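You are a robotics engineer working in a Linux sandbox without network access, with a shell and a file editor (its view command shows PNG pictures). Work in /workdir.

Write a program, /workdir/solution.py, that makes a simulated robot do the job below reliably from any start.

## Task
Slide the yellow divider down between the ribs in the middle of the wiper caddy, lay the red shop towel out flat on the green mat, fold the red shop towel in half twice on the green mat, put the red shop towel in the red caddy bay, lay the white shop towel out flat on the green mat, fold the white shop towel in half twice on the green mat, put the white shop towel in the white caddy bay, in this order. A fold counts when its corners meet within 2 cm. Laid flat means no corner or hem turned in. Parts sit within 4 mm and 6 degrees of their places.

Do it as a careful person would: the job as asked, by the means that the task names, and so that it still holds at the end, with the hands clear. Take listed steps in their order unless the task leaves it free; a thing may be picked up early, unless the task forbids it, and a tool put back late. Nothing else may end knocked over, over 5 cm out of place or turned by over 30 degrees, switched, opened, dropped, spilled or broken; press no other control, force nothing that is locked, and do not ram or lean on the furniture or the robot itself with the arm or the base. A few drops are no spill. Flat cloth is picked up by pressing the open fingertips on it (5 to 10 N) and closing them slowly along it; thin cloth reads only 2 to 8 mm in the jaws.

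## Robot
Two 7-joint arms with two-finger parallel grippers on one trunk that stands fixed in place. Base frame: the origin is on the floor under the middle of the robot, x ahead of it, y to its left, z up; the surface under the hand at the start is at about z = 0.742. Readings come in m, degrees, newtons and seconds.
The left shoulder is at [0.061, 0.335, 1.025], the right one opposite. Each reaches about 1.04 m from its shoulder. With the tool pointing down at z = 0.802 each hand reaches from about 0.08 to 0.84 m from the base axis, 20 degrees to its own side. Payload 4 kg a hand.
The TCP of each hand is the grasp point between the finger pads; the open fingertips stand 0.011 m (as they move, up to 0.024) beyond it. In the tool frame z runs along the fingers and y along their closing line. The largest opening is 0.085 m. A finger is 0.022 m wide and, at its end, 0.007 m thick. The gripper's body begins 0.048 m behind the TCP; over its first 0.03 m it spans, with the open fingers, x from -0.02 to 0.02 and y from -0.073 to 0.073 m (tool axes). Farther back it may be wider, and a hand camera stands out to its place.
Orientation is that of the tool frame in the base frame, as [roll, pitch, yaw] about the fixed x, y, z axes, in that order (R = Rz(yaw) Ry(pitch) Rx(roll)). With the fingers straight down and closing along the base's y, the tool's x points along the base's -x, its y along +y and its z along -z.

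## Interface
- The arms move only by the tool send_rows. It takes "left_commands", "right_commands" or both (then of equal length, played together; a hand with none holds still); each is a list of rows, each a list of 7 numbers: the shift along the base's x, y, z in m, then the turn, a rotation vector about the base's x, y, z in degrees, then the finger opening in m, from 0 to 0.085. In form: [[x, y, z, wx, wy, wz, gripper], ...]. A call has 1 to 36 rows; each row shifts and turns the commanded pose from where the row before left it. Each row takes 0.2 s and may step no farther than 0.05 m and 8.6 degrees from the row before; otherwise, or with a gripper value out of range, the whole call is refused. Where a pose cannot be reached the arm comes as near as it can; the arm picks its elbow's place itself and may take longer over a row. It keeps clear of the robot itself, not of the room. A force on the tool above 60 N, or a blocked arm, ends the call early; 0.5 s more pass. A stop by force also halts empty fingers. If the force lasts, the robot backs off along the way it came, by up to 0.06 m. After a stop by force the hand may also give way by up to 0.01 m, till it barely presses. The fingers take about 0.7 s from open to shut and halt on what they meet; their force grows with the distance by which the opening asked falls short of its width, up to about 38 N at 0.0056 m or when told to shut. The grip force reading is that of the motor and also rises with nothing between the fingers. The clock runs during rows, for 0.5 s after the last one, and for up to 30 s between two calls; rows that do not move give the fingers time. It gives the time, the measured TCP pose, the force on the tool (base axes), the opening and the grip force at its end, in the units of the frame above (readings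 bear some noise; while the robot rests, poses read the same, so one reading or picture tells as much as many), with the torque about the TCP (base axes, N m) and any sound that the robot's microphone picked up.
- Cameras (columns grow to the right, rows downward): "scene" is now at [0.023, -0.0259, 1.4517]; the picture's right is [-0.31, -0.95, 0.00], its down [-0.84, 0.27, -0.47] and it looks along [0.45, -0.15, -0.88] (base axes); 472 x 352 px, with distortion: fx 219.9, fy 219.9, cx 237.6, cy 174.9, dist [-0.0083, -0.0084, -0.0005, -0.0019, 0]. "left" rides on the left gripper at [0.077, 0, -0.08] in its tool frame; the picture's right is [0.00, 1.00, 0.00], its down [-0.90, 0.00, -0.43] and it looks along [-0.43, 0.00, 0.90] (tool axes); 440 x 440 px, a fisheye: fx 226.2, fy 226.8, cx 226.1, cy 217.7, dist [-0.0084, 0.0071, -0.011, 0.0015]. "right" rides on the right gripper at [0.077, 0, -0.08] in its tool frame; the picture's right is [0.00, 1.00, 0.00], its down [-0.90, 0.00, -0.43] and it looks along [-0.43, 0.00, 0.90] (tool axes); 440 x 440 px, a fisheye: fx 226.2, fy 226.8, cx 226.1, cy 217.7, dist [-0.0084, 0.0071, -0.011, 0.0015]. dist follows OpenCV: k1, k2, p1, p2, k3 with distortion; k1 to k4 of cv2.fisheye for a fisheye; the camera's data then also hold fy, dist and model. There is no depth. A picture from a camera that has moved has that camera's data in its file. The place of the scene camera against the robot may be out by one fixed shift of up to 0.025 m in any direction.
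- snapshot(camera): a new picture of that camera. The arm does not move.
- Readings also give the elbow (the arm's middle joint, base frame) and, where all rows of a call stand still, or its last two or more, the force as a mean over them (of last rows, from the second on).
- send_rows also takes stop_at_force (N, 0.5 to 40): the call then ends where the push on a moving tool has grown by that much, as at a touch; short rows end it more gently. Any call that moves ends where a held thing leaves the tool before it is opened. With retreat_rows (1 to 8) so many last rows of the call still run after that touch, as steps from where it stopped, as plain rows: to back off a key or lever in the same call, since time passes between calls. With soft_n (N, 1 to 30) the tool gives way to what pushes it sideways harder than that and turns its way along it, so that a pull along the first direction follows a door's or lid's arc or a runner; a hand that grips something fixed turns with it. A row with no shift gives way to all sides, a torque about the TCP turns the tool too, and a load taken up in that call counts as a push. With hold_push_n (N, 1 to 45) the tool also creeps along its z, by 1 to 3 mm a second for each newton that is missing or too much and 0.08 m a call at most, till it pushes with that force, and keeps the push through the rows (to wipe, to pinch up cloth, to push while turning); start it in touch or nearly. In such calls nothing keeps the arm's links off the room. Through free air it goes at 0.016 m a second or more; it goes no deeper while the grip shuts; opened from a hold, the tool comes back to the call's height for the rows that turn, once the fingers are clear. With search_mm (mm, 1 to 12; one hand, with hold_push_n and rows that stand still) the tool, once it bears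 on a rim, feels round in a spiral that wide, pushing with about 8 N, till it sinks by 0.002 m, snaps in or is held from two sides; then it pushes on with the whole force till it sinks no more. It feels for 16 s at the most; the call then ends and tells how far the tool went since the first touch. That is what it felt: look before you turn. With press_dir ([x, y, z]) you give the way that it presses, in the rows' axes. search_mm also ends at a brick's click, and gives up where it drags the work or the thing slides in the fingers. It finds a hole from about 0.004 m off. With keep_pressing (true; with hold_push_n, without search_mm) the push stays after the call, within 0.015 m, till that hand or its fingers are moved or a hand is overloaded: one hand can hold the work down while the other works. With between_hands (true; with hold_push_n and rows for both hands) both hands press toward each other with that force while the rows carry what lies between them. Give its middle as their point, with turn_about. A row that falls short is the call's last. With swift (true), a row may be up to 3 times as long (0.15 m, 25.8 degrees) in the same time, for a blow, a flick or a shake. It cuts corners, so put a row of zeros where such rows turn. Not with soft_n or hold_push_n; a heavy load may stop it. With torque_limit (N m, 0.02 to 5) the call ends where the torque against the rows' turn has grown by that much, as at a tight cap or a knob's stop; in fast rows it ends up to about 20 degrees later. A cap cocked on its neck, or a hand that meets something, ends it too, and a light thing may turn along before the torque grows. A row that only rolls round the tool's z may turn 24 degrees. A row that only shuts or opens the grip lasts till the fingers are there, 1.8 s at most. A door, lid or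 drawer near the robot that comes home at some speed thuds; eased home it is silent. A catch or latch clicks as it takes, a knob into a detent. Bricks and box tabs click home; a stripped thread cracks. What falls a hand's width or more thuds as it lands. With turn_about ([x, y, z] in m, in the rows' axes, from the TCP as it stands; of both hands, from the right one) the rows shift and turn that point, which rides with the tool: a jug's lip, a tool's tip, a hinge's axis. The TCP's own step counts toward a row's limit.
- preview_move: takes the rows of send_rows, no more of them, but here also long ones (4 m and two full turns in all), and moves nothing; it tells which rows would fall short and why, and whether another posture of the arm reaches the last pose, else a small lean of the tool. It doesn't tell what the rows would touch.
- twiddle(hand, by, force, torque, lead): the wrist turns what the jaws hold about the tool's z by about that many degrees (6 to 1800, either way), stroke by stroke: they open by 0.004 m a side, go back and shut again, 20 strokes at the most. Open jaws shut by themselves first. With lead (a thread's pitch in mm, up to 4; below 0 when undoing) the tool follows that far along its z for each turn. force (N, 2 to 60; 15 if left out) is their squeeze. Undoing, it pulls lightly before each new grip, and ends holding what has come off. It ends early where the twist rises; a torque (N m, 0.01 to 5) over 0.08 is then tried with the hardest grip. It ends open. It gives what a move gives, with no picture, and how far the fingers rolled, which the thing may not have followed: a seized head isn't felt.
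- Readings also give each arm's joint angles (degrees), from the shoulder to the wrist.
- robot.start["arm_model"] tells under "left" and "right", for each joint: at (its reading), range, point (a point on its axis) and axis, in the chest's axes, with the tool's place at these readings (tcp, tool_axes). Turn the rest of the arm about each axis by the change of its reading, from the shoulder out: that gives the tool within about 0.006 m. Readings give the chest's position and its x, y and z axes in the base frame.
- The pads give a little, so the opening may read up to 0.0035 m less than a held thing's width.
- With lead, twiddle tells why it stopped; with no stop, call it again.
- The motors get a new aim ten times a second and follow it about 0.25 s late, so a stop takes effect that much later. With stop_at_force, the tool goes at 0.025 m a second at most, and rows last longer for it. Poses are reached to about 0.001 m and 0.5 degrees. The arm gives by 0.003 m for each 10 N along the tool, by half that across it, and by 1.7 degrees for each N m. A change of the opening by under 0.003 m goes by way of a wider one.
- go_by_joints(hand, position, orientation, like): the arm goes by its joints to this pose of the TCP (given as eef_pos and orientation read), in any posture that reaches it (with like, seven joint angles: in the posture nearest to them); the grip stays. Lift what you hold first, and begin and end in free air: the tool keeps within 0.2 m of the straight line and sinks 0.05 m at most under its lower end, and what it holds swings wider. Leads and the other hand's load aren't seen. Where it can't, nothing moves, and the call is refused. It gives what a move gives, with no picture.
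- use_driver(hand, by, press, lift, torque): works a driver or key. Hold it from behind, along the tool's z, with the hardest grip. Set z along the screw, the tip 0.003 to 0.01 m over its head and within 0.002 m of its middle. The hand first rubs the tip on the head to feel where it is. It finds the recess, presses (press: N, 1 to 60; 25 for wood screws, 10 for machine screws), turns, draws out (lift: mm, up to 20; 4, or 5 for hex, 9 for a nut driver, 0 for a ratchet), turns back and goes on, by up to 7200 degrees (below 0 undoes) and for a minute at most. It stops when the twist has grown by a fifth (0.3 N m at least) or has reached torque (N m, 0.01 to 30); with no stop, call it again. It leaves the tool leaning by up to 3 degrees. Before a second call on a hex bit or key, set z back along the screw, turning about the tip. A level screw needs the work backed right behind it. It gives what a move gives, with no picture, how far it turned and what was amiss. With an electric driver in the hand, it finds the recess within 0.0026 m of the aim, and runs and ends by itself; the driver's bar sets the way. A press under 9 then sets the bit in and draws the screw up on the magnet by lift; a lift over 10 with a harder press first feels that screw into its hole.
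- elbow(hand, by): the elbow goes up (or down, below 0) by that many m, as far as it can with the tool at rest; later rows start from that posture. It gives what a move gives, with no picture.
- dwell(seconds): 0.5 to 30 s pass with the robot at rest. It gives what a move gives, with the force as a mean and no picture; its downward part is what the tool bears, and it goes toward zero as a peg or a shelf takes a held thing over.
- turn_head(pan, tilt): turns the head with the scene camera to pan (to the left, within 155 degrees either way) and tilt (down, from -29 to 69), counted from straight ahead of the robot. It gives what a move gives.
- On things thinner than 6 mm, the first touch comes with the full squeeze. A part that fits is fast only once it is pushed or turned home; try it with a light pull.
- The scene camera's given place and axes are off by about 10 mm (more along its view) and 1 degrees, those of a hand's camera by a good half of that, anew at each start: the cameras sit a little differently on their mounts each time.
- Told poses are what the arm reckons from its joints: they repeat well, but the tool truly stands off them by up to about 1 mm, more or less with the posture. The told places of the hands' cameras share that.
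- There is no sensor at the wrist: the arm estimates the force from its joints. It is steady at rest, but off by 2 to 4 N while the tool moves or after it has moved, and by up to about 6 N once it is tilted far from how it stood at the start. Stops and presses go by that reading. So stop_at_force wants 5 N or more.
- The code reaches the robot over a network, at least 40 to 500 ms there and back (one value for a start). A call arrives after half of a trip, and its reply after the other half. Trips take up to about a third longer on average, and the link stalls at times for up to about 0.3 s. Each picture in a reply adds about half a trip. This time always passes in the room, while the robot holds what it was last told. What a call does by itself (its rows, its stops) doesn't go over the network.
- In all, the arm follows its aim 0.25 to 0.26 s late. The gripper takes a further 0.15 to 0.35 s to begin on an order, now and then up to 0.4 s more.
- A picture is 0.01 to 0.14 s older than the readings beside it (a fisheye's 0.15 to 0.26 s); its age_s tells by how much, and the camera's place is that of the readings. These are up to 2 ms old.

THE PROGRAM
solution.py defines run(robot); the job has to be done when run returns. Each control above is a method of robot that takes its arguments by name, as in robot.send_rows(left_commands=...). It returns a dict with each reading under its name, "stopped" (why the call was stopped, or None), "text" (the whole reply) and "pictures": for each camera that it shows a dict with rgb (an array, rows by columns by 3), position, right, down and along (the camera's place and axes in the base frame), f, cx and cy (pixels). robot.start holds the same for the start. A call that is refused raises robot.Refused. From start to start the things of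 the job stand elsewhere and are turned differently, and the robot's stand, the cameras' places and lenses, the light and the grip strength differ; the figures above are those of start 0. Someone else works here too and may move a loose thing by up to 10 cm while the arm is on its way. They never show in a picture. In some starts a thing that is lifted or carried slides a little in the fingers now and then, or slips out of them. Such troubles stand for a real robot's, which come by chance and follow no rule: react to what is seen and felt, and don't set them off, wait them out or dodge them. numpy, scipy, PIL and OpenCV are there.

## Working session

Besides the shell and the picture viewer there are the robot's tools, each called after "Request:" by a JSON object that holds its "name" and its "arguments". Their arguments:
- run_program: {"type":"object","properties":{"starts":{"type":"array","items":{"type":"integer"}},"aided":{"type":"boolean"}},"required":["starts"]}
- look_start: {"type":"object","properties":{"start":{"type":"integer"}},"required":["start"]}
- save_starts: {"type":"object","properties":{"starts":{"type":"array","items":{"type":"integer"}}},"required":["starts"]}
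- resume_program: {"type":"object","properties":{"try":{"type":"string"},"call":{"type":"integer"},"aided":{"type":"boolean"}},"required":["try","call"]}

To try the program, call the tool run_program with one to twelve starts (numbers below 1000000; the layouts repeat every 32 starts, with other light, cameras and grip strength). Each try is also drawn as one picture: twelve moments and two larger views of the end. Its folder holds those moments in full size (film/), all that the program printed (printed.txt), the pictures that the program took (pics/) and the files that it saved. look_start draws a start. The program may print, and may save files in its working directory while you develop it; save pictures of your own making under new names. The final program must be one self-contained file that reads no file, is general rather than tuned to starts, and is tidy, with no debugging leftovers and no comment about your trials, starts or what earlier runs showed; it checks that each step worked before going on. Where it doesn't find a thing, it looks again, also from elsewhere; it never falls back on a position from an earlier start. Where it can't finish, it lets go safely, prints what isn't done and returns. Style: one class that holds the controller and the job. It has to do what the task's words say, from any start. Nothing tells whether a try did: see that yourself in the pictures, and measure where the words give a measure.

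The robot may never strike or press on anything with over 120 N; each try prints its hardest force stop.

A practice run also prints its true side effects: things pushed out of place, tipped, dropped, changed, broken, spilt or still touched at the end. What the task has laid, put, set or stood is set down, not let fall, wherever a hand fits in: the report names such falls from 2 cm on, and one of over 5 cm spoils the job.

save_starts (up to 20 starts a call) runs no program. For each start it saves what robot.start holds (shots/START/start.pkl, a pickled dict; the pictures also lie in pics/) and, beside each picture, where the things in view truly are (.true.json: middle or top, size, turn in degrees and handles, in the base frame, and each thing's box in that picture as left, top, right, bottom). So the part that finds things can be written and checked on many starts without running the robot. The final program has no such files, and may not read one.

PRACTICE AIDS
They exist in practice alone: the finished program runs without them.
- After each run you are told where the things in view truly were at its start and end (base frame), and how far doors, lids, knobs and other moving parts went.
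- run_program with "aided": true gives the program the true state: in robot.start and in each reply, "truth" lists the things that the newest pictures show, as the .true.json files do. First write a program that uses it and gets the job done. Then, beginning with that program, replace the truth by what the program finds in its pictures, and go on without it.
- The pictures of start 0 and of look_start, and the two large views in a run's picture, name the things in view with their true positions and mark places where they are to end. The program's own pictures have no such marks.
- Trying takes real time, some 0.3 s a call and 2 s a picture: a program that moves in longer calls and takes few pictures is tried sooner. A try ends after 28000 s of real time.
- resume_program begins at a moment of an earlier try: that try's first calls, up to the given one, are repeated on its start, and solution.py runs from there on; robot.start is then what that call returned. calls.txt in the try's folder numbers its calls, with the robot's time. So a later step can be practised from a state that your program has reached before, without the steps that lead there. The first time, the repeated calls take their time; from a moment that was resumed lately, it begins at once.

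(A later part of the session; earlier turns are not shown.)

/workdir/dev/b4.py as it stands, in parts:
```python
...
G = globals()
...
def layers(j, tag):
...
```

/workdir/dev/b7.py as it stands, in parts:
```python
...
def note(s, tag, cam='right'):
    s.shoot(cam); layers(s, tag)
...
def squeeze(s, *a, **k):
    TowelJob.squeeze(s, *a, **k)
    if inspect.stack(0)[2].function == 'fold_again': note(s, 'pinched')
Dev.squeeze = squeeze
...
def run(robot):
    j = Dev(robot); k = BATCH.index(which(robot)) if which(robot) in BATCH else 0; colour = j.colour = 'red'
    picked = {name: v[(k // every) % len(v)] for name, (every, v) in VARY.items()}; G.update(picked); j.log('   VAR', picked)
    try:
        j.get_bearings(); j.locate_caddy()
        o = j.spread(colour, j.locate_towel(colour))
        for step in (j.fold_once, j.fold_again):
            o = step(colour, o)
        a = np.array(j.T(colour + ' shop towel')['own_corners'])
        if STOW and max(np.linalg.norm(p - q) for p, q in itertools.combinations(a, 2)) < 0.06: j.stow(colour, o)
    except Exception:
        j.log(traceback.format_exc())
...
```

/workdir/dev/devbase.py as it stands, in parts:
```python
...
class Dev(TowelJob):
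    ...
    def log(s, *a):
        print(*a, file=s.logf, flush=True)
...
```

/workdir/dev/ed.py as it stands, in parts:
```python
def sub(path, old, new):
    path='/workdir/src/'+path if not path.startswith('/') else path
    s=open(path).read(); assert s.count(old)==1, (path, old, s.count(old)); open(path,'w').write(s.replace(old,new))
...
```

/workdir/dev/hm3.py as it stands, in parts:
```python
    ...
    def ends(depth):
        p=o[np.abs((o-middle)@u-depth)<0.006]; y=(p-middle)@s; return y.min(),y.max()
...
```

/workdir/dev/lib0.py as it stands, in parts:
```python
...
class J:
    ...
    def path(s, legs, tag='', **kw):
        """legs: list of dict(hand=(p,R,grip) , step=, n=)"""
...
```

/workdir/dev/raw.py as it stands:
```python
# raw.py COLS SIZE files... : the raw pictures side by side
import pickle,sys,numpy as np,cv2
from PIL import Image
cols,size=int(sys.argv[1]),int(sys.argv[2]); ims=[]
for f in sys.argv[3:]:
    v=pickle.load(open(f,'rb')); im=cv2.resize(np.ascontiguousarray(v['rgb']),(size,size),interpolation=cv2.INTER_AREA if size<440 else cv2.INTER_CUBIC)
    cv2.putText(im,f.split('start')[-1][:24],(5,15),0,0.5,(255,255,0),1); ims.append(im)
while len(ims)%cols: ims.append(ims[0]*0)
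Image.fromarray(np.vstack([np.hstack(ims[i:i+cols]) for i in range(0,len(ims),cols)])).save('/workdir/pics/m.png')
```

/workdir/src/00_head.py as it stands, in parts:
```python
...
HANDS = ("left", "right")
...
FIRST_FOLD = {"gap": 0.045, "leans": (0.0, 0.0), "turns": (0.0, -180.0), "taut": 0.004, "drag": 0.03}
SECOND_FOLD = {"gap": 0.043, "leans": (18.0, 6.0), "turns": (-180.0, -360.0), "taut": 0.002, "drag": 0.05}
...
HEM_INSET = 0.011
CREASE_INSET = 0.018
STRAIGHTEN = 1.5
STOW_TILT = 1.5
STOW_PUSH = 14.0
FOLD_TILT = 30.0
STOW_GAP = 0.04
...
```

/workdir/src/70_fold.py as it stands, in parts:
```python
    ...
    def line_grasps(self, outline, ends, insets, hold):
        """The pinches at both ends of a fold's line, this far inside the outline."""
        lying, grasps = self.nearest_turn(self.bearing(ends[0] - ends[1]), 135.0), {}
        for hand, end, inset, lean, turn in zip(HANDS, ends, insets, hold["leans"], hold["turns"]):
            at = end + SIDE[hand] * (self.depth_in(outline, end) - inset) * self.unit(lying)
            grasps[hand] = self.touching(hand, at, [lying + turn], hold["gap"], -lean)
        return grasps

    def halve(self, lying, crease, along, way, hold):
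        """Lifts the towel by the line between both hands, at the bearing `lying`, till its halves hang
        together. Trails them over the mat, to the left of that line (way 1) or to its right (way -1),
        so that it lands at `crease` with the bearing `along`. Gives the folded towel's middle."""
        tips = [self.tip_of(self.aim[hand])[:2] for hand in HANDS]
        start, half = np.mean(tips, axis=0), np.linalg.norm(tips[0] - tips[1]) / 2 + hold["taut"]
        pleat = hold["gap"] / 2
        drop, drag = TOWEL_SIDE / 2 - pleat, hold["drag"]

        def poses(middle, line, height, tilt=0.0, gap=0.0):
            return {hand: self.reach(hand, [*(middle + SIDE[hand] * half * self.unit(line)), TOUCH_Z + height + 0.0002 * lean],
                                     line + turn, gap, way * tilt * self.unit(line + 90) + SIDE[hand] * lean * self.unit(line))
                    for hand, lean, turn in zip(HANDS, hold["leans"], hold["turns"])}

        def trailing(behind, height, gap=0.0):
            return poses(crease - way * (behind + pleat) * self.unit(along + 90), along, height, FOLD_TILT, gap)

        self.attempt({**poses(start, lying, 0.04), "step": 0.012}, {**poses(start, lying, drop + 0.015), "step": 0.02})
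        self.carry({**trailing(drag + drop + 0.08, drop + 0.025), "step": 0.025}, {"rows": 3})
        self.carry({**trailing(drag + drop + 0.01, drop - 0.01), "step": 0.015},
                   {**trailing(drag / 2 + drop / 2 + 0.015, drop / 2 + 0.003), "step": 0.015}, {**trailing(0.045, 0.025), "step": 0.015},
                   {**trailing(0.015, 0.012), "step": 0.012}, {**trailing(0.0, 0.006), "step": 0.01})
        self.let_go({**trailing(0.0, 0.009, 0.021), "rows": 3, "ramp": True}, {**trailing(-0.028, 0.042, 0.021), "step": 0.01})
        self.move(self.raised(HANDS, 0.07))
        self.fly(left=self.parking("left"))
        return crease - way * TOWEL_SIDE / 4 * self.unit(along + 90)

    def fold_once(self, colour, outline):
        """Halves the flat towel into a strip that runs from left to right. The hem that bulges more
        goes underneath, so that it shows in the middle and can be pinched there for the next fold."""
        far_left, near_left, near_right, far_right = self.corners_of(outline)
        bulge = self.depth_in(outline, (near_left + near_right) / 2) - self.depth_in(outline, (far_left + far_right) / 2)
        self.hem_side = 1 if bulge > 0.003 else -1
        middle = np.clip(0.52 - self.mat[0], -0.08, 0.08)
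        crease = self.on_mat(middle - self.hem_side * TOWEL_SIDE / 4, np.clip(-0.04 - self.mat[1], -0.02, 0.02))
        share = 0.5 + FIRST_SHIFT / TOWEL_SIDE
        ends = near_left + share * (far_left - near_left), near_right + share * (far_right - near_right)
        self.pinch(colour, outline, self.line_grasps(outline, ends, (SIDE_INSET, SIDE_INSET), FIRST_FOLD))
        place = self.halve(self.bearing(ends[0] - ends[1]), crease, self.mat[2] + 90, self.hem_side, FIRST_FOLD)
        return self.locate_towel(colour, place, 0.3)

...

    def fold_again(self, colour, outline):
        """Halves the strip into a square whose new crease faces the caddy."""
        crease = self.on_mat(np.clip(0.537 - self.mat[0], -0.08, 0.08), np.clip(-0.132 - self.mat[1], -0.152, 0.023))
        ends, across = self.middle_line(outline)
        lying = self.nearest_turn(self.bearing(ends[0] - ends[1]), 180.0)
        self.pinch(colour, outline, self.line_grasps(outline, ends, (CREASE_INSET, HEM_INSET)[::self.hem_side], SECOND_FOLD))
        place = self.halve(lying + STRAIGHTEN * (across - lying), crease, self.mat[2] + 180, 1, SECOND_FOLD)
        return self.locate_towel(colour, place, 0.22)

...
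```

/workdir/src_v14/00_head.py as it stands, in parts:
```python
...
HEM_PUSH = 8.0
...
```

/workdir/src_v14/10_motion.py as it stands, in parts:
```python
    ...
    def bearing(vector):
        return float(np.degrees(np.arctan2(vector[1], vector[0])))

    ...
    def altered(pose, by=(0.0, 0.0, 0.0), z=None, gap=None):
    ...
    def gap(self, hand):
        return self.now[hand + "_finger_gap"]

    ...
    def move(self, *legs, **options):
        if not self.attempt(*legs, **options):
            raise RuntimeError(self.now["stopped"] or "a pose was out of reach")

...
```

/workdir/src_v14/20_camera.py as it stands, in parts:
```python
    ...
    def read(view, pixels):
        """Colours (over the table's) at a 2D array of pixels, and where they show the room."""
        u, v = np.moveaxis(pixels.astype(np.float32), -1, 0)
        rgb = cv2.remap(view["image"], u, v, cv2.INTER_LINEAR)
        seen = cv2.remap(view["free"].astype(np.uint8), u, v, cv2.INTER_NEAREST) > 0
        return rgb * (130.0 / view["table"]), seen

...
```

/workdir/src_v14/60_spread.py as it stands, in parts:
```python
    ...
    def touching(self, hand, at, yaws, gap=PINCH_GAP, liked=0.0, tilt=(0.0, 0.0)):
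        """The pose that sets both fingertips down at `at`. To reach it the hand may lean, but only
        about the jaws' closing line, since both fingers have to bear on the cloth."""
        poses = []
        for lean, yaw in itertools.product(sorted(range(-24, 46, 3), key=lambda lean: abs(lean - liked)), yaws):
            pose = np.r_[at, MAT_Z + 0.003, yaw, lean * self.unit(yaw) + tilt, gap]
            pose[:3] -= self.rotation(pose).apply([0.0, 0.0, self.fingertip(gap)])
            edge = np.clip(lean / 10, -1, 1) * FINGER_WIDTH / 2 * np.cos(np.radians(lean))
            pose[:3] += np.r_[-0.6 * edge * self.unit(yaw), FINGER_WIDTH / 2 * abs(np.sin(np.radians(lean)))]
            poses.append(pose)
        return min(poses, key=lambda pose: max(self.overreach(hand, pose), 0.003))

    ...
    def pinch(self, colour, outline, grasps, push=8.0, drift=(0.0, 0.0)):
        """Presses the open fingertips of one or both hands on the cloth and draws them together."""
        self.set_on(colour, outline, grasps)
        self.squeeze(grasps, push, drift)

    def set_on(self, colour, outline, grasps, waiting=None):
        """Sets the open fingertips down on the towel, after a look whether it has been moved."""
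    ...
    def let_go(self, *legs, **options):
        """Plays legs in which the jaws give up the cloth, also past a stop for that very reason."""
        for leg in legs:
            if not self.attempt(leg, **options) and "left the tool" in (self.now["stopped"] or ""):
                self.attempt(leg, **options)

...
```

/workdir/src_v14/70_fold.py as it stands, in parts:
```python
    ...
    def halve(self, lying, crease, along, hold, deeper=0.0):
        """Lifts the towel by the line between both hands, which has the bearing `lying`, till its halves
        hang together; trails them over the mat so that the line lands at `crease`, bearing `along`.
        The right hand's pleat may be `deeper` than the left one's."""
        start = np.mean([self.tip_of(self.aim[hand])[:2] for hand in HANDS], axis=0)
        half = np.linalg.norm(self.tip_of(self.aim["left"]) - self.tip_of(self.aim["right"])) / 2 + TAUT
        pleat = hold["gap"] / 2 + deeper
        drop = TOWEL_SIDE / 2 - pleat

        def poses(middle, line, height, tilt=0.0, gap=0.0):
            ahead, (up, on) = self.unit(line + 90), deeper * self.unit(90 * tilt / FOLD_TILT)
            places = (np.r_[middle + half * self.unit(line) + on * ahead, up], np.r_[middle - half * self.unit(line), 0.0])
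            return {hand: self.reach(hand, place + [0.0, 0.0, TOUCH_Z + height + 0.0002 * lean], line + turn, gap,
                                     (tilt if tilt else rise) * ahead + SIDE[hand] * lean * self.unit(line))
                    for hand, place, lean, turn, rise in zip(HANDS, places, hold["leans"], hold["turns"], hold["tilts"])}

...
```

View /workdir/pics/m.png

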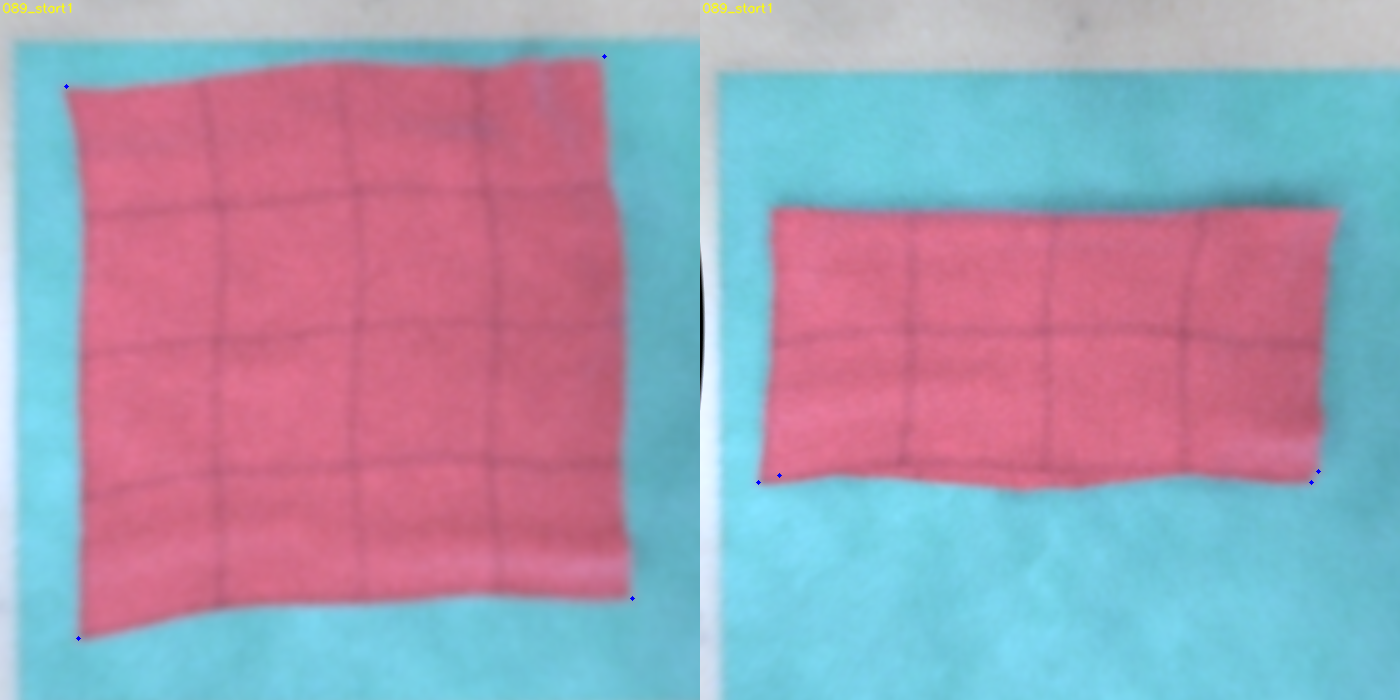

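```bash
cd /workdir; python3 dev/raw.py 3 520 runs/089_start1/v0017* runs/089_start1/v0021* runs/089_start1/v0024*
```

```text
(no output)
```

View /workdir/pics/m.png

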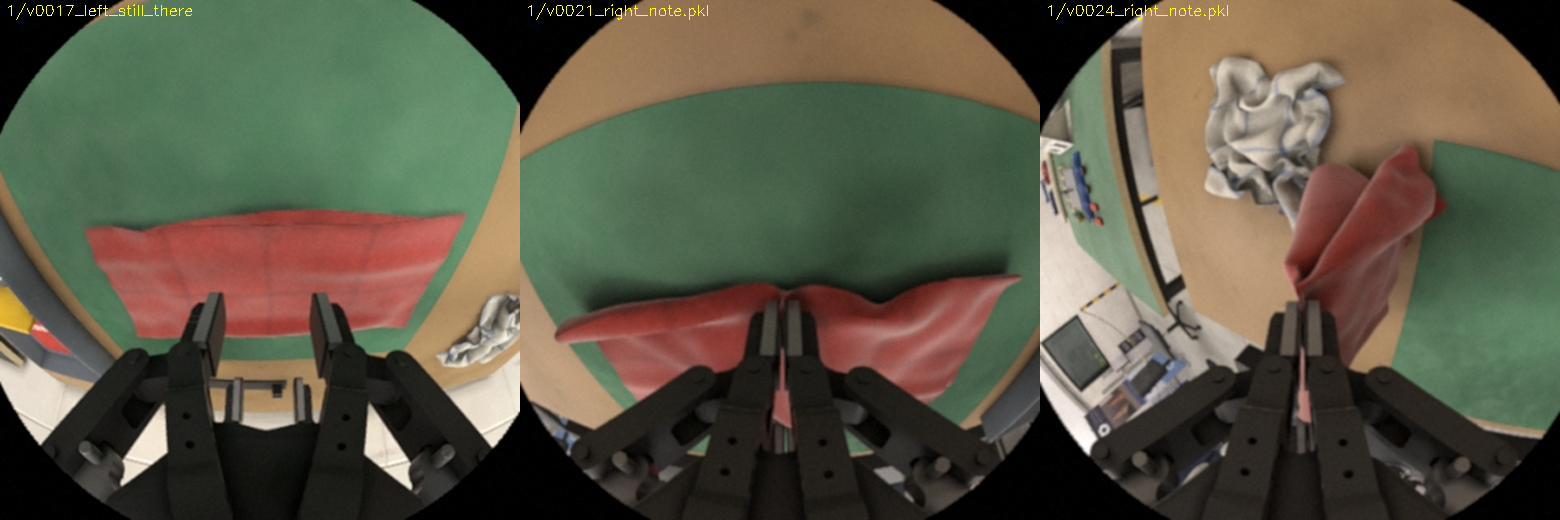

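```bash
cd /workdir; for r in runs/087_*; do echo "== $r"; grep -h 'PHASE F\|PHASE pinched\|PHASE hems\|PHASE hang' $r/log.txt | cut -c10-150; done
```

```text
== runs/087_start0
F1 max 11 x [  2   0  -2   0] y [-147 -150 143 153] z [  1   1   3   1] at [616 -111] top 0.758 0.51 gap 85.1 85.1
== runs/087_start1
F1 max 18 x [-11   6   2   3] y [-153 -147 150 149] z [  1   3   4   1] at [611 -66] top 0.759 0.52 gap 84.8 84.8
hems[590 -63] 280 max 283 x [  0  16  -9  -8] y [-142 -138 141 138] z [  1   2   4   1] at [585 -64] top 0.777 0.45 gap 1.7 84.8
pinched max 255 x [-13  19   2  -7] y [-134 -88 102 121] z [  1   4   3   1] at [600 -70] top 0.785 0.43 gap 1.7 2.0
hanging max 129 x [-56  35  53 -32] y [-55  -1   8  47] z [  1  27  31  -1] at [558 125] top 0.921 0.15 gap 1.7 2.0
F2 max 158 x [-82  56  66 -40] y [ 24 -27 -27  31] z [  1   1   6   1] at [544  50] top 0.766 0.38 gap 85.1 84.8
== runs/087_start14
== runs/087_start15
F1 max 11 x [ -1  -2   1   1] y [-142 -153 144 151] z [  1   1   6   1] at [609 -116] top 0.76 0.5 gap 85.3 85.3
hems[ 587 -113] 289 max 294 x [ 13   7 -11  -8] y [-136 -148 140 146] z [  1   1   6   1] at [572 -110] top 0.762 0.47 gap 1.5 50.4
pinched max 275 x [ 12  14  -6 -20] y [-124 -132 114 141] z [  1   1   5   1] at [584 -107] top 0.765 0.45 gap 1.5 7.6
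hems[ 586 -103] 270 max 275 x [ 12  14  -6 -20] y [-124 -132 115 141] z [  1   1   5   1] at [584 -107] top 0.768 0.45 gap 1.5 49.6
pinched max 250 x [ 10  13  -1 -23] y [-108 -112  86 134] z [  1   1   3   1] at [595 -108] top 0.783 0.43 gap 1.5 2.4
hanging max 50 x [ -6  -2  14  -7] y [ -6 -11   9   8] z [ 24  26  56  11] at [592 128] top 0.919 0.09 gap 1.5 2.4
F2 max 52 x [-10  -2  20  -8] y [ -0   2 -22  22] z [  2   1   3   1] at [596  22] top 0.772 0.28 gap 85.3 85.3
== runs/087_start18
F1 max 4 x [  2  -1  -1   0] y [-149 -151 149 152] z [  1   1   4   1] at [615 -163] top 0.758 0.51 gap 84.8 84.8
hems[ 587 -157] 292 max 298 x [ 19  12 -17 -14] y [-146 -148 144 150] z [  1   1   4   1] at [577 -156] top 0.769 0.46 gap 2.0 84.8
pinched max 215 x [ 13   7 -12  -8] y [-102 -106 102 108] z [  1   1   4   1] at [606 -152] top 0.78 0.39 gap 2.0 9.5
hems[ 590 -158] 218 max 221 x [ 14   8 -12  -8] y [-105 -110 104 110] z [  1   2   4   1] at [606 -153] top 0.781 0.4 gap 2.0 85.1
pinched max 111 x [  6   6 -14   2] y [-54 -56  54  56] z [  3   3   4   1] at [620 -150] top 0.807 0.33 gap 2.0 3.2
hanging max 40 x [ -5   7  -9   6] y [ -8 -14  18   4] z [ 24  47  32  31] at [612  92] top 0.917 0.11 gap 2.0 3.2
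F2 max 31 x [ -5  10 -10   4] y [  0 -14   8   6] z [  1   1   4   1] at [605 -14] top 0.769 0.26 gap 84.8 85.1
== runs/087_start2
F1 max 11 x [  2  -4   2   1] y [-148 -148 143 154] z [  1   8   4   1] at [611 -34] top 0.759 0.5 gap 85.1 85.1
hems[588 -32] 288 max 292 x [ 12  -3  -6  -3] y [-143 -141 134 149] z [  1   8   4   1] at [585 -31] top 0.767 0.46 gap 1.6 50.4
pinched max 245 x [ 11  -2  -6  -2] y [-118 -118 110 127] z [  1   3   4   1] at [604 -29] top 0.772 0.41 gap 1.6 2.9
hanging max 58 x [ -2 -15   7  10] y [  1 -34  20  13] z [ 28  35  32  13] at [598 131] top 0.919 0.12 gap 1.6 2.9
F2 max 36 x [-14 -16  14  14] y [ -3  -7  -3  13] z [  2   1   3   1] at [596  19] top 0.767 0.29 gap 85.1 85.1
== runs/087_start21
F1 max 11 x [  2   2  -1  -3] y [-146 -154 144 154] z [  1   1   6   1] at [616 -64] top 0.758 0.52 gap 84.8 84.8
hems[583 -59] 280 max 286 x [ 14  10 -12 -13] y [-134 -142 132 143] z [  1   1   8   1] at [583 -58] top 0.768 0.46 gap 2.0 50.0
pinched max 262 x [ 20  19 -20 -18] y [-120 -129 118 130] z [  1   1   8   1] at [591 -47] top 0.769 0.44 gap 2.0 9.6
hems[585 -50] 259 max 262 x [ 20  18 -20 -18] y [-120 -129 119 130] z [  1   1   8   1] at [590 -48] top 0.769 0.44 gap 2.0 50.4
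pinched max 210 x [ 15  16 -17 -14] y [-97 -102  93 106] z [  1   1   7   1] at [606 -43] top 0.776 0.4 gap 2.0 4.0
hanging max 30 x [  4   6  -3  -8] y [ -7 -12  13   5] z [ 32  35  34  14] at [598 139] top 0.916 0.09 gap 2.0 4.0
F2 max 23 x [ -3   3   1  -2] y [ -5  -8  -2  14] z [  2   1   9   1] at [599  21] top 0.777 0.25 gap 84.8 85.2
== runs/087_start23
F1 max 13 x [  1   2   0  -4] y [-145 -154 144 156] z [  1   2   5   1] at [617 -166] top 0.756 0.52 gap 84.8 84.8
hems[ 592 -171] 280 max 283 x [  2   0   1  -3] y [-132 -142 132 142] z [  1   2   5   1] at [597 -168] top 0.775 0.47 gap 1.5 84.8
pinched max 190 x [ -3  -1   0   3] y [-84 -94  82  96] z [  1   2   4   1] at [623 -170] top 0.778 0.39 gap 1.5 6.4
hems[ 604 -174] 192 max 192 x [ -3  -1   1   3] y [-85 -95  83  97] z [  1   2   5   1] at [623 -171] top 0.78 0.4 gap 1.5 85.3
pinched max 95 x [ -1   1  -3   2] y [-46 -45  41  49] z [  1  11   9   2] at [626 -166] top 0.798 0.31 gap 1.5 2.8
hanging max 68 x [ -1   4   5  -7] y [-29 -29  37  20] z [ 33  37  50  14] at [609  97] top 0.917 0.17 gap 1.5 2.8
F2 max 50 x [-13   6   9  -2] y [ -7 -24   7  25] z [  0   1  19   1] at [610 -22] top 0.775 0.26 gap 85.3 85.3
== runs/087_start3
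F1 max 11 x [  5  -6   1   1] y [-148 -150 146 152] z [  1   2   4   1] at [612 -28] top 0.758 0.51 gap 85.3 85.3
hems[572 -31] 271 max 276 x [ 14   3 -11  -5] y [-136 -137 133 139] z [  1   2   4   1] at [587 -27] top 0.768 0.46 gap 1.6 85.3
pinched max 192 x [  8 -13   2   4] y [-99 -79  85  93] z [  1   3   4   1] at [607 -29] top 0.775 0.38 gap 1.6 3.6
hanging max 62 x [-34   2  10  22] y [  0 -32  26   6] z [  7  44  23  23] at [584 122] top 0.914 0.12 gap 1.6 3.6
F2 max 72 x [-45   4  14  27] y [  7 -22   8   6] z [  1   1   4   1] at [585  26] top 0.778 0.25 gap 84.8 84.8
== runs/087_start6
F1 max 13 x [  5  -4  -1   1] y [-144 -154 143 155] z [  1   1   2   1] at [614   1] top 0.757 0.51 gap 85.0 85.0
hems[589   8] 290 max 302 x [ 19   4 -14  -9] y [-141 -149 138 153] z [  1   1   2   1] at [578   5] top 0.766 0.48 gap 1.6 50.3
pinched max 271 x [ 16   6 -11 -10] y [-125 -133 119 138] z [  1   1   2   1] at [594   7] top 0.766 0.45 gap 1.6 9.4
hems[588   4] 268 max 271 x [ 16   6 -11 -10] y [-125 -133 119 138] z [  1   1   2   1] at [594   7] top 0.767 0.45 gap 1.6 50.3
pinched max 213 x [ 12   7 -13  -7] y [-99 -103  91 110] z [  1   2   2   1] at [612  10] top 0.781 0.4 gap 1.6 3.1
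hanging max 32 x [ -3 -12   7   7] y [  3  -4   3  -1] z [ 39  44  41  19] at [590 122] top 0.919 0.1 gap 1.6 3.1
F2 max 43 x [-15 -13  14  15] y [ -3 -15  -1  18] z [  1   1   3   1] at [588  11] top 0.783 0.27 gap 85.0 85.0
== runs/087_start7
F1 max 10 x [  6  -1  -1  -3] y [-146 -151 144 154] z [  1   1   3   1] at [611 -56] top 0.759 0.51 gap 85.1 85.1
hems[578 -48] 285 max 293 x [ 21  10 -16 -16] y [-140 -144 136 148] z [  1   1   3   1] at [577 -48] top 0.761 0.48 gap 1.5 85.1
pinched max 208 x [ 12   0  -8  -5] y [-96 -102  91 106] z [  1   1   2   1] at [601 -44] top 0.775 0.39 gap 1.5 3.4
hanging max 45 x [ -2 -13   9   7] y [ -5 -20  12  12] z [ 28  34  28  10] at [586 132] top 0.911 0.11 gap 1.5 3.4
F2 max 33 x [ -8 -14  11  10] y [ -5  -8  -2  14] z [  1   1   2   1] at [589  24] top 0.778 0.26 gap 85.1 85.1
== runs/087_start9
F1 max 10 x [  3   0  -2  -1] y [-148 -149 143 153] z [  1   1   3   1] at [616 -30] top 0.757 0.52 gap 85.2 85.2
```

```bash
cd /workdir; python3 - <<'E'
import sys; sys.path.insert(0,'dev')
from ed import *
sub('70_fold.py','def halve(self, lying, crease, along, way, hold):','def halve(self, lying, crease, along, way, hold, deeper=0.0):')
sub('70_fold.py','pleat = hold["gap"] / 2\n','pleat = hold["gap"] / 2 + deeper\n')
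sub('70_fold.py','''"ramp": True}, {**trailing(-0.028, 0.042, 0.021), "step": 0.01})''','''"ramp": True},
                    {**trailing(-0.028 - 0.6 * deeper, 0.042 + 0.8 * deeper, 0.021), "step": 0.01})''')
sub('70_fold.py','''        place = self.halve(self.bearing(ends[0] - ends[1]), crease, self.mat[2] + 90, self.hem_side, FIRST_FOLD)
''','''        lying, across = self.bearing(ends[0] - ends[1]), self.bearing(far_left + far_right - near_left - near_right) + 90
        place = self.halve(lying + STRAIGHTEN * (across - lying), crease, self.mat[2] + 90, self.hem_side, FIRST_FOLD)
''')
sub('70_fold.py','''        self.pinch(colour, outline, self.line_grasps(outline, ends, (CREASE_INSET, HEM_INSET)[::self.hem_side], SECOND_FOLD))
        place = self.halve(lying + STRAIGHTEN * (across - lying), crease, self.mat[2] + 180, 1, SECOND_FOLD)
''','''        deeper = self.pinch_layers(colour, outline, self.line_grasps(outline, ends, (CREASE_INSET, HEM_INSET)[::self.hem_side], SECOND_FOLD))
        place = self.halve(lying + STRAIGHTEN * (across - lying), crease, self.mat[2] + 180, 1, SECOND_FOLD, deeper)
''')
sub('70_fold.py','''    def fold_again(''','''    def pinch_layers(self, colour, outline, grasps):
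        """Pinches the strip till the jaws at its hems read both layers. Gives how much deeper than
        after one stroke the pleat has become."""
        self.set_on(colour, outline, grasps)
        for repeats in range(3):
            self.squeeze(grasps, HEM_PUSH)
            if TWO_LAYERS[0] < self.gap(HANDS[::-self.hem_side][0]) < TWO_LAYERS[1]:
                return repeats * 0.016
            grasps = {hand: self.altered(pose, gap=0.038) for hand, pose in grasps.items()}
            self.let_go({**{hand: self.altered(pose, by=[0.0, 0.0, 0.006]) for hand, pose in grasps.items()}, "rows": 3})
            self.move({**grasps, "step": 0.006})
        raise RuntimeError("the pinch did not take both layers")

    def fold_again(''')
sub('00_head.py','STRAIGHTEN = 1.5\n','STRAIGHTEN = 1.5\nHEM_PUSH = 8.0\nTWO_LAYERS = (0.0023, 0.0052)\n')
sub('50_towel.py','range(-24, 46, 3)','range(-30, 46, 3)') if 'range(-24, 46, 3)' in open('src/50_towel.py').read() else sub('60_spread.py','range(-24, 46, 3)','range(-30, 46, 3)')
sub('/workdir/dev/b7.py',"""    if inspect.stack(0)[2].function == 'fold_again': note(s, 'pinched')""","""    if inspect.stack(0)[1].function == 'pinch_layers': note(s, 'pinched', 'left')""")
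sub('/workdir/dev/b7.py',"""G.update(picked); j.log('   VAR', picked)""","""G.update(picked); G.update(picked.get('SET', {})); j.log('   VAR', picked)""")
E
cat > dev/var.py <<'E'
BATCH = [0,1,2,3,6,7,9,14,15,18,21,23]
VARY = dict(SET=(1, [dict(HEM_INSET=0.008, TWO_LAYERS=(0.001, 0.0052), SECOND_FOLD=dict(SECOND_FOLD, leans=(27.0, 6.0))), dict(HEM_INSET=0.022), dict(HEM_INSET=0.032)]), STRAIGHTEN=(3, [1.0, 2.0]))
STOW = False
E
echo "MOCK=True" > /tmp/m.py; ./mk.sh dev/state.py dev/b4.py dev/b7.py dev/e73.py dev/args.py /tmp/m.py && python3 dev/mock.py runs/070_start1/v0078* | tail -40;  ./mk.sh dev/b4.py dev/b7.py dev/var.py; python3 -c "print(('left','right')[::1][0], ('left','right')[::-1][0])"
```

```text
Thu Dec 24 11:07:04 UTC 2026
10
mock time 88
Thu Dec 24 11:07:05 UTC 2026
left right
```

Request:
{"name": "run_program", "arguments": {"starts": [0,1,2,3,6,7,9,14,15,18,21,23], "aided": true}}

```text
start 0: the program ran to its end; ended at 252 s after 92 calls; force stops 0; side effects: none; picture: runs/090_start0/film.png
truly, at the start (base frame, m): yellow divider middle [0.709, -0.208, 0.774], turned -84.0 degrees; red shop towel middle [0.43, 0.181, 0.754], its own corners [[0.352, 0.239, 0.746], [0.381, 0.156, 0.766], [0.532, 0.128, 0.741], [0.481, 0.27, 0.741]], 28% lying open; green mat top [0.483, -0.14, 0.742], turned -90.0 degrees; red caddy bay top [0.62, -0.475, 0.744], turned -90.0 degrees; white shop towel middle [0.657, 0.178, 0.751], its own corners [[0.567, 0.087, 0.741], [0.718, 0.078, 0.741], [0.767, 0.245, 0.741], [0.629, 0.257, 0.759]], 33% lying open; white caddy bay top [0.42, -0.475, 0.744], turned -90.0 degrees; wiper caddy middle [0.52, -0.475, 0.762], turned -90.0 degrees; divider rest middle [0.709, -0.208, 0.751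], turned -84.0 degrees
truly, at the end (base frame, m): yellow divider middle [0.709, -0.208, 0.774], turned -84.0 degrees; red shop towel middle [0.546, -0.052, 0.747], its own corners [[0.463, 0.027, 0.743], [0.487, 0.015, 0.743], [0.49, 0.023, 0.743], [0.473, 0.023, 0.743]], 27% lying open; green mat top [0.483, -0.14, 0.742], turned -90.0 degrees; red caddy bay top [0.62, -0.475, 0.744], turned -90.0 degrees; white shop towel middle [0.657, 0.175, 0.751], its own corners [[0.581, 0.064, 0.741], [0.718, 0.078, 0.741], [0.767, 0.245, 0.741], [0.629, 0.256, 0.76]], 35% lying open; white caddy bay top [0.42, -0.475, 0.744], turned -90.0 degrees; divider rest middle [0.709, -0.208, 0.751], turned -84.0 degrees; wiper caddy middle [0.52, -0.475, 0.762], turned -90.0 degrees

start 1: the program ran to its end; ended at 292 s after 117 calls; force stops 0; side effects: none; picture: runs/090_start1/film.png
truly, at the start (base frame, m): yellow divider middle [0.764, -0.128, 0.774], turned -91.0 degrees; red shop towel middle [0.404, 0.232, 0.754], its own corners [[0.333, 0.3, 0.747], [0.352, 0.215, 0.766], [0.497, 0.167, 0.741], [0.465, 0.313, 0.741]], 27% lying open; green mat top [0.483, -0.09, 0.742], turned -90.0 degrees; red caddy bay top [0.62, -0.425, 0.744], turned -90.0 degrees; white shop towel middle [0.653, 0.291, 0.751], its own corners [[0.562, 0.201, 0.741], [0.713, 0.191, 0.741], [0.751, 0.347, 0.741], [0.627, 0.369, 0.76]], 33% lying open; white caddy bay top [0.42, -0.425, 0.744], turned -90.0 degrees; wiper caddy middle [0.52, -0.425, 0.762], turned -90.0 degrees; divider rest middle [0.764, -0.128, 0.751], turned -91.0 degrees
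truly, at the end (base frame, m): yellow divider middle [0.764, -0.128, 0.774], turned -91.0 degrees; red shop towel middle [0.543, -0.048, 0.746], its own corners [[0.452, 0.024, 0.743], [0.481, 0.015, 0.742], [0.499, 0.034, 0.743], [0.478, 0.037, 0.743]], 28% lying open; green mat top [0.483, -0.09, 0.742], turned -90.0 degrees; red caddy bay top [0.62, -0.425, 0.744], turned -90.0 degrees; white shop towel middle [0.653, 0.291, 0.751], its own corners [[0.562, 0.201, 0.741], [0.713, 0.191, 0.741], [0.751, 0.347, 0.741], [0.627, 0.369, 0.76]], 33% lying open; white caddy bay top [0.42, -0.425, 0.744], turned -90.0 degrees; divider rest middle [0.764, -0.128, 0.751], turned -91.0 degrees; wiper caddy middle [0.52, -0.425, 0.762], turned -90.0 degrees

start 2: the program ran to its end; ended at 242 s after 102 calls; force stops 0; side effects: none; picture: runs/090_start2/film.png
truly, at the start (base frame, m): yellow divider middle [0.848, -0.038, 0.774], turned -89.0 degrees; red shop towel middle [0.525, 0.362, 0.754], its own corners [[0.45, 0.425, 0.747], [0.475, 0.34, 0.766], [0.622, 0.301, 0.741], [0.58, 0.447, 0.741]], 27% lying open; green mat top [0.583, -0.04, 0.742], turned -90.0 degrees; red caddy bay top [0.72, -0.375, 0.744], turned -90.0 degrees; white shop towel middle [0.758, 0.326, 0.751], its own corners [[0.697, 0.214, 0.742], [0.844, 0.247, 0.741], [0.828, 0.402, 0.74], [0.708, 0.394, 0.759]], 33% lying open; white caddy bay top [0.52, -0.375, 0.744], turned -90.0 degrees; wiper caddy middle [0.62, -0.375, 0.762], turned -90.0 degrees
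truly, at the end (base frame, m): yellow divider middle [0.848, -0.038, 0.774], turned -89.0 degrees; red shop towel middle [0.53, -0.038, 0.746], its own corners [[0.44, 0.024, 0.743], [0.456, 0.018, 0.743], [0.472, 0.036, 0.743], [0.46, 0.038, 0.743]], 29% lying open; green mat top [0.583, -0.04, 0.742], turned -90.0 degrees; red caddy bay top [0.72, -0.375, 0.744], turned -90.0 degrees; white shop towel middle [0.758, 0.326, 0.751], its own corners [[0.697, 0.212, 0.741], [0.844, 0.247, 0.741], [0.828, 0.402, 0.74], [0.708, 0.394, 0.759]], 34% lying open; white caddy bay top [0.52, -0.375, 0.744], turned -90.0 degrees; wiper caddy middle [0.62, -0.375, 0.762], turned -90.0 degrees; divider rest middle [0.848, -0.038, 0.751], turned -89.0 degrees

start 3: the program ran to its end; ended at 250 s after 90 calls; force stops 0; side effects: none; picture: runs/090_start3/film.png
truly, at the start (base frame, m): yellow divider middle [0.84, -0.081, 0.774], turned -69.0 degrees; red shop towel middle [0.538, 0.328, 0.754], its own corners [[0.468, 0.396, 0.746], [0.486, 0.31, 0.767], [0.632, 0.263, 0.741], [0.599, 0.41, 0.741]], 27% lying open; green mat top [0.583, -0.04, 0.742], turned -90.0 degrees; red caddy bay top [0.72, -0.375, 0.744], turned -90.0 degrees; white shop towel middle [0.779, 0.315, 0.751], its own corners [[0.72, 0.202, 0.741], [0.866, 0.238, 0.741], [0.857, 0.402, 0.741], [0.728, 0.383, 0.76]], 33% lying open; white caddy bay top [0.52, -0.375, 0.744], turned -90.0 degrees; wiper caddy middle [0.62, -0.375, 0.762], turned -90.0 degrees
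truly, at the end (base frame, m): yellow divider middle [0.84, -0.081, 0.774], turned -69.0 degrees; red shop towel middle [0.541, -0.05, 0.749], its own corners [[0.467, 0.025, 0.744], [0.466, 0.007, 0.743], [0.472, 0.026, 0.743], [0.478, 0.016, 0.744]], 26% lying open; green mat top [0.583, -0.04, 0.742], turned -90.0 degrees; red caddy bay top [0.72, -0.375, 0.744], turned -90.0 degrees; white shop towel middle [0.779, 0.315, 0.751], its own corners [[0.72, 0.202, 0.741], [0.866, 0.238, 0.741], [0.857, 0.402, 0.741], [0.728, 0.383, 0.76]], 33% lying open; white caddy bay top [0.52, -0.375, 0.744], turned -90.0 degrees; wiper caddy middle [0.62, -0.375, 0.762], turned -90.0 degrees; divider rest middle [0.84, -0.081, 0.751], turned -69.0 degrees

start 6: the program ran to its end; ended at 224 s after 77 calls; force stops 0; side effects: none; picture: runs/090_start6/film.png
truly, at the start (base frame, m): yellow divider middle [0.821, -0.046, 0.774], turned -90.0 degrees; red shop towel middle [0.474, 0.388, 0.754], its own corners [[0.406, 0.459, 0.746], [0.421, 0.371, 0.767], [0.564, 0.318, 0.741], [0.539, 0.466, 0.741]], 28% lying open; green mat top [0.582, 0.01, 0.742], turned -90.0 degrees; red caddy bay top [0.72, -0.325, 0.744], turned -90.0 degrees; white shop towel middle [0.75, 0.337, 0.751], its own corners [[0.651, 0.256, 0.742], [0.799, 0.232, 0.741], [0.852, 0.384, 0.741], [0.729, 0.419, 0.759]], 33% lying open; white caddy bay top [0.52, -0.325, 0.744], turned -90.0 degrees
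truly, at the end (base frame, m): yellow divider middle [0.821, -0.046, 0.774], turned -90.0 degrees; red shop towel middle [0.55, 0.008, 0.744], its own corners [[0.704, 0.153, 0.743], [0.411, 0.151, 0.743], [0.406, -0.141, 0.747], [0.677, -0.113, 0.756]], 93% lying open; green mat top [0.582, 0.01, 0.742], turned -90.0 degrees; red caddy bay top [0.72, -0.325, 0.744], turned -90.0 degrees; white shop towel middle [0.75, 0.337, 0.751], its own corners [[0.651, 0.256, 0.742], [0.799, 0.232, 0.741], [0.852, 0.384, 0.741], [0.729, 0.419, 0.759]], 33% lying open; white caddy bay top [0.52, -0.325, 0.744], turned -90.0 degrees; divider rest middle [0.821, -0.046, 0.751], turned -90.0 degrees; wiper caddy middle [0.62, -0.325, 0.762], turned -90.0 degrees
Spreading the red towel again: a pinch caught nothing
Spreading the red towel again: a pinch caught nothing

start 7: the program ran to its end; ended at 279 s after 94 calls; force stops 0; side effects: none; picture: runs/090_start7/film.png
truly, at the start (base frame, m): yellow divider middle [0.864, -0.214, 0.774], turned -97.0 degrees; red shop towel middle [0.503, 0.275, 0.754], its own corners [[0.449, 0.359, 0.749], [0.448, 0.271, 0.767], [0.577, 0.189, 0.741], [0.581, 0.339, 0.741]], 27% lying open; green mat top [0.583, -0.09, 0.742], turned -90.0 degrees; red caddy bay top [0.72, -0.425, 0.744], turned -90.0 degrees; white shop towel middle [0.78, 0.276, 0.751], its own corners [[0.687, 0.188, 0.741], [0.837, 0.175, 0.741], [0.879, 0.331, 0.741], [0.754, 0.355, 0.759]], 33% lying open; white caddy bay top [0.52, -0.425, 0.744], turned -90.0 degrees; wiper caddy middle [0.62, -0.425, 0.762], turned -90.0 degrees
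truly, at the end (base frame, m): yellow divider middle [0.864, -0.214, 0.774], turned -97.0 degrees; red shop towel middle [0.534, -0.063, 0.749], its own corners [[0.45, 0.023, 0.744], [0.482, -0.009, 0.743], [0.499, 0.002, 0.743], [0.455, 0.022, 0.743]], 27% lying open; green mat top [0.583, -0.09, 0.742], turned -90.0 degrees; red caddy bay top [0.72, -0.425, 0.744], turned -90.0 degrees; white shop towel middle [0.78, 0.276, 0.751], its own corners [[0.687, 0.188, 0.741], [0.837, 0.175, 0.741], [0.879, 0.331, 0.741], [0.754, 0.355, 0.759]], 33% lying open; white caddy bay top [0.52, -0.425, 0.744], turned -90.0 degrees; wiper caddy middle [0.62, -0.425, 0.762], turned -90.0 degrees; divider rest middle [0.864, -0.214, 0.751], turned -97.0 degrees

start 9: the program ran to its end; ended at 342 s after 121 calls; force stops 0; side effects: none; picture: runs/090_start9/film.png
truly, at the start (base frame, m): yellow divider middle [0.777, -0.09, 0.774], turned -87.0 degrees; red shop towel middle [0.486, 0.334, 0.754], its own corners [[0.401, 0.383, 0.747], [0.44, 0.304, 0.767], [0.593, 0.293, 0.741], [0.527, 0.427, 0.741]], 27% lying open; green mat top [0.533, -0.04, 0.742], turned -90.0 degrees; red caddy bay top [0.67, -0.375, 0.744], turned -90.0 degrees; white shop towel middle [0.725, 0.263, 0.751], its own corners [[0.642, 0.167, 0.741], [0.793, 0.169, 0.741], [0.83, 0.339, 0.741], [0.692, 0.339, 0.76]], 33% lying open; white caddy bay top [0.47, -0.375, 0.744], turned -90.0 degrees; wiper caddy middle [0.57, -0.375, 0.762], turned -90.0 degrees
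truly, at the end (base frame, m): yellow divider middle [0.777, -0.09, 0.774], turned -87.0 degrees; red shop towel middle [0.546, -0.053, 0.747], its own corners [[0.476, 0.021, 0.749], [0.477, 0.005, 0.743], [0.476, 0.022, 0.743], [0.476, 0.025, 0.743]], 26% lying open; green mat top [0.533, -0.04, 0.742], turned -90.0 degrees; red caddy bay top [0.67, -0.375, 0.744], turned -90.0 degrees; white shop towel middle [0.724, 0.262, 0.751], its own corners [[0.644, 0.161, 0.742], [0.793, 0.169, 0.741], [0.83, 0.339, 0.741], [0.691, 0.339, 0.76]], 35% lying open; white caddy bay top [0.47, -0.375, 0.744], turned -90.0 degrees; divider rest middle [0.777, -0.09, 0.751], turned -87.0 degrees; wiper caddy middle [0.57, -0.375, 0.762], turned -90.0 degrees

start 14: the program ran to its end; ended at 239 s after 88 calls; force stops 0; side effects: none; picture: runs/090_start14/film.png
truly, at the start (base frame, m): yellow divider middle [0.775, 0.025, 0.774], turned -104.0 degrees; red shop towel middle [0.444, 0.368, 0.754], its own corners [[0.36, 0.42, 0.747], [0.397, 0.34, 0.767], [0.549, 0.323, 0.741], [0.487, 0.46, 0.741]], 27% lying open; green mat top [0.533, 0.01, 0.742], turned -90.0 degrees; red caddy bay top [0.67, -0.325, 0.744], turned -90.0 degrees; white shop towel middle [0.734, 0.416, 0.751], its own corners [[0.71, 0.291, 0.741], [0.84, 0.365, 0.741], [0.785, 0.519, 0.741], [0.665, 0.467, 0.76]], 34% lying open; white caddy bay top [0.47, -0.325, 0.744], turned -90.0 degrees; wiper caddy middle [0.57, -0.325, 0.762], turned -90.0 degrees
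truly, at the end (base frame, m): yellow divider middle [0.775, 0.025, 0.774], turned -104.0 degrees; red shop towel middle [0.528, -0.053, 0.748], its own corners [[0.457, 0.024, 0.744], [0.452, 0.002, 0.743], [0.467, 0.024, 0.743], [0.464, 0.022, 0.743]], 25% lying open; green mat top [0.533, 0.01, 0.742], turned -90.0 degrees; red caddy bay top [0.67, -0.325, 0.744], turned -90.0 degrees; white shop towel middle [0.734, 0.416, 0.751], its own corners [[0.71, 0.291, 0.741], [0.84, 0.365, 0.741], [0.785, 0.519, 0.741], [0.665, 0.467, 0.76]], 34% lying open; white caddy bay top [0.47, -0.325, 0.744], turned -90.0 degrees; wiper caddy middle [0.57, -0.325, 0.762], turned -90.0 degrees; divider rest middle [0.775, 0.025, 0.751], turned -104.0 degrees

start 15: the program ran to its end; ended at 222 s after 93 calls; force stops 0; side effects: none; picture: runs/090_start15/film.png
truly, at the start (base frame, m): yellow divider middle [0.788, -0.224, 0.774], turned -115.0 degrees; red shop towel middle [0.486, 0.179, 0.754], its own corners [[0.413, 0.244, 0.747], [0.435, 0.159, 0.767], [0.582, 0.117, 0.741], [0.544, 0.263, 0.741]], 27% lying open; green mat top [0.533, -0.14, 0.742], turned -90.0 degrees; red caddy bay top [0.67, -0.475, 0.744], turned -90.0 degrees; white shop towel middle [0.759, 0.221, 0.751], its own corners [[0.714, 0.101, 0.742], [0.855, 0.154, 0.741], [0.826, 0.315, 0.741], [0.701, 0.283, 0.76]], 34% lying open; white caddy bay top [0.47, -0.475, 0.744], turned -90.0 degrees; wiper caddy middle [0.57, -0.475, 0.762], turned -90.0 degrees; divider rest middle [0.788, -0.224, 0.751], turned -115.0 degrees
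truly, at the end (base frame, m): yellow divider middle [0.788, -0.224, 0.774], turned -115.0 degrees; red shop towel middle [0.532, -0.044, 0.746], its own corners [[0.445, 0.025, 0.743], [0.468, 0.02, 0.742], [0.479, 0.034, 0.743], [0.463, 0.04, 0.743]], 29% lying open; green mat top [0.533, -0.14, 0.742], turned -90.0 degrees; red caddy bay top [0.67, -0.475, 0.744], turned -90.0 degrees; white shop towel middle [0.759, 0.221, 0.751], its own corners [[0.714, 0.101, 0.742], [0.855, 0.154, 0.741], [0.826, 0.315, 0.741], [0.701, 0.283, 0.76]], 34% lying open; white caddy bay top [0.47, -0.475, 0.744], turned -90.0 degrees; divider rest middle [0.788, -0.224, 0.751], turned -115.0 degrees; wiper caddy middle [0.57, -0.475, 0.762], turned -90.0 degrees

start 18: the program ran to its end; ended at 289 s after 110 calls; force stops 0; side effects: none; picture: runs/090_start18/film.png
truly, at the start (base frame, m): yellow divider middle [0.799, -0.27, 0.774], turned -96.0 degrees; red shop towel middle [0.477, 0.166, 0.754], its own corners [[0.423, 0.249, 0.747], [0.422, 0.16, 0.767], [0.553, 0.081, 0.741], [0.555, 0.232, 0.741]], 27% lying open; green mat top [0.533, -0.19, 0.742], turned -90.0 degrees; red caddy bay top [0.67, -0.525, 0.744], turned -90.0 degrees; white shop towel middle [0.716, 0.172, 0.751], its own corners [[0.666, 0.054, 0.742], [0.808, 0.1, 0.741], [0.796, 0.272, 0.741], [0.66, 0.238, 0.759]], 33% lying open; white caddy bay top [0.47, -0.525, 0.744], turned -90.0 degrees; wiper caddy middle [0.57, -0.525, 0.762], turned -90.0 degrees
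truly, at the end (base frame, m): yellow divider middle [0.799, -0.27, 0.774], turned -96.0 degrees; red shop towel middle [0.539, -0.084, 0.746], its own corners [[0.458, -0.012, 0.743], [0.466, -0.023, 0.743], [0.475, -0.011, 0.743], [0.465, -0.012, 0.743]], 28% lying open; green mat top [0.533, -0.19, 0.742], turned -90.0 degrees; red caddy bay top [0.67, -0.525, 0.744], turned -90.0 degrees; white shop towel middle [0.716, 0.172, 0.751], its own corners [[0.666, 0.054, 0.742], [0.808, 0.1, 0.741], [0.796, 0.272, 0.741], [0.66, 0.238, 0.759]], 33% lying open; white caddy bay top [0.47, -0.525, 0.744], turned -90.0 degrees; divider rest middle [0.799, -0.27, 0.751], turned -96.0 degrees; wiper caddy middle [0.57, -0.525, 0.762], turned -90.0 degrees

start 21: the program ran to its end; ended at 209 s after 75 calls; force stops 0; side effects: none; picture: runs/090_start21/film.png
truly, at the start (base frame, m): yellow divider middle [0.859, -0.176, 0.774], turned -70.0 degrees; red shop towel middle [0.545, 0.285, 0.754], its own corners [[0.467, 0.346, 0.747], [0.496, 0.262, 0.766], [0.645, 0.229, 0.741], [0.597, 0.372, 0.741]], 27% lying open; green mat top [0.583, -0.09, 0.742], turned -90.0 degrees; red caddy bay top [0.72, -0.425, 0.744], turned -90.0 degrees; white shop towel middle [0.793, 0.301, 0.751], its own corners [[0.719, 0.197, 0.741], [0.869, 0.212, 0.741], [0.881, 0.373, 0.741], [0.754, 0.377, 0.758]], 33% lying open; white caddy bay top [0.52, -0.425, 0.744], turned -90.0 degrees; wiper caddy middle [0.62, -0.425, 0.762], turned -90.0 degrees
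truly, at the end (base frame, m): yellow divider middle [0.859, -0.176, 0.774], turned -70.0 degrees; red shop towel middle [0.569, -0.08, 0.744], its own corners [[0.418, 0.077, 0.743], [0.419, -0.222, 0.743], [0.714, -0.223, 0.743], [0.709, 0.065, 0.743]], 99% lying open; green mat top [0.583, -0.09, 0.742], turned -90.0 degrees; red caddy bay top [0.72, -0.425, 0.744], turned -90.0 degrees; white shop towel middle [0.793, 0.301, 0.751], its own corners [[0.719, 0.197, 0.741], [0.869, 0.212, 0.741], [0.881, 0.373, 0.741], [0.754, 0.377, 0.758]], 33% lying open; white caddy bay top [0.52, -0.425, 0.744], turned -90.0 degrees; wiper caddy middle [0.62, -0.425, 0.762], turned -90.0 degrees; divider rest middle [0.859, -0.176, 0.751], turned -70.0 degrees

start 23: the program ran to its end; ended at 243 s after 89 calls; force stops 0; side effects: none; picture: runs/090_start23/film.png
truly, at the start (base frame, m): yellow divider middle [0.757, -0.262, 0.774], turned -88.0 degrees; red shop towel middle [0.445, 0.104, 0.754], its own corners [[0.377, 0.175, 0.748], [0.392, 0.089, 0.767], [0.535, 0.034, 0.741], [0.509, 0.183, 0.741]], 27% lying open; green mat top [0.483, -0.19, 0.742], turned -90.0 degrees; red caddy bay top [0.62, -0.525, 0.744], turned -90.0 degrees; white shop towel middle [0.675, 0.201, 0.751], its own corners [[0.592, 0.104, 0.741], [0.742, 0.106, 0.741], [0.775, 0.268, 0.741], [0.641, 0.278, 0.76]], 33% lying open; white caddy bay top [0.42, -0.525, 0.744], turned -90.0 degrees; wiper caddy middle [0.52, -0.525, 0.762], turned -90.0 degrees; divider rest middle [0.757, -0.262, 0.751], turned -88.0 degrees
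truly, at the end (base frame, m): yellow divider middle [0.757, -0.262, 0.774], turned -88.0 degrees; red shop towel middle [0.537, -0.088, 0.746], its own corners [[0.449, -0.013, 0.743], [0.474, -0.02, 0.743], [0.48, -0.013, 0.744], [0.469, -0.011, 0.743]], 28% lying open; green mat top [0.483, -0.19, 0.742], turned -90.0 degrees; red caddy bay top [0.62, -0.525, 0.744], turned -90.0 degrees; white shop towel middle [0.675, 0.2, 0.751], its own corners [[0.608, 0.086, 0.741], [0.742, 0.106, 0.741], [0.775, 0.268, 0.741], [0.641, 0.278, 0.76]], 35% lying open; white caddy bay top [0.42, -0.525, 0.744], turned -90.0 degrees; divider rest middle [0.757, -0.262, 0.751], turned -88.0 degrees; wiper caddy middle [0.52, -0.525, 0.762], turned -90.0 degrees
```

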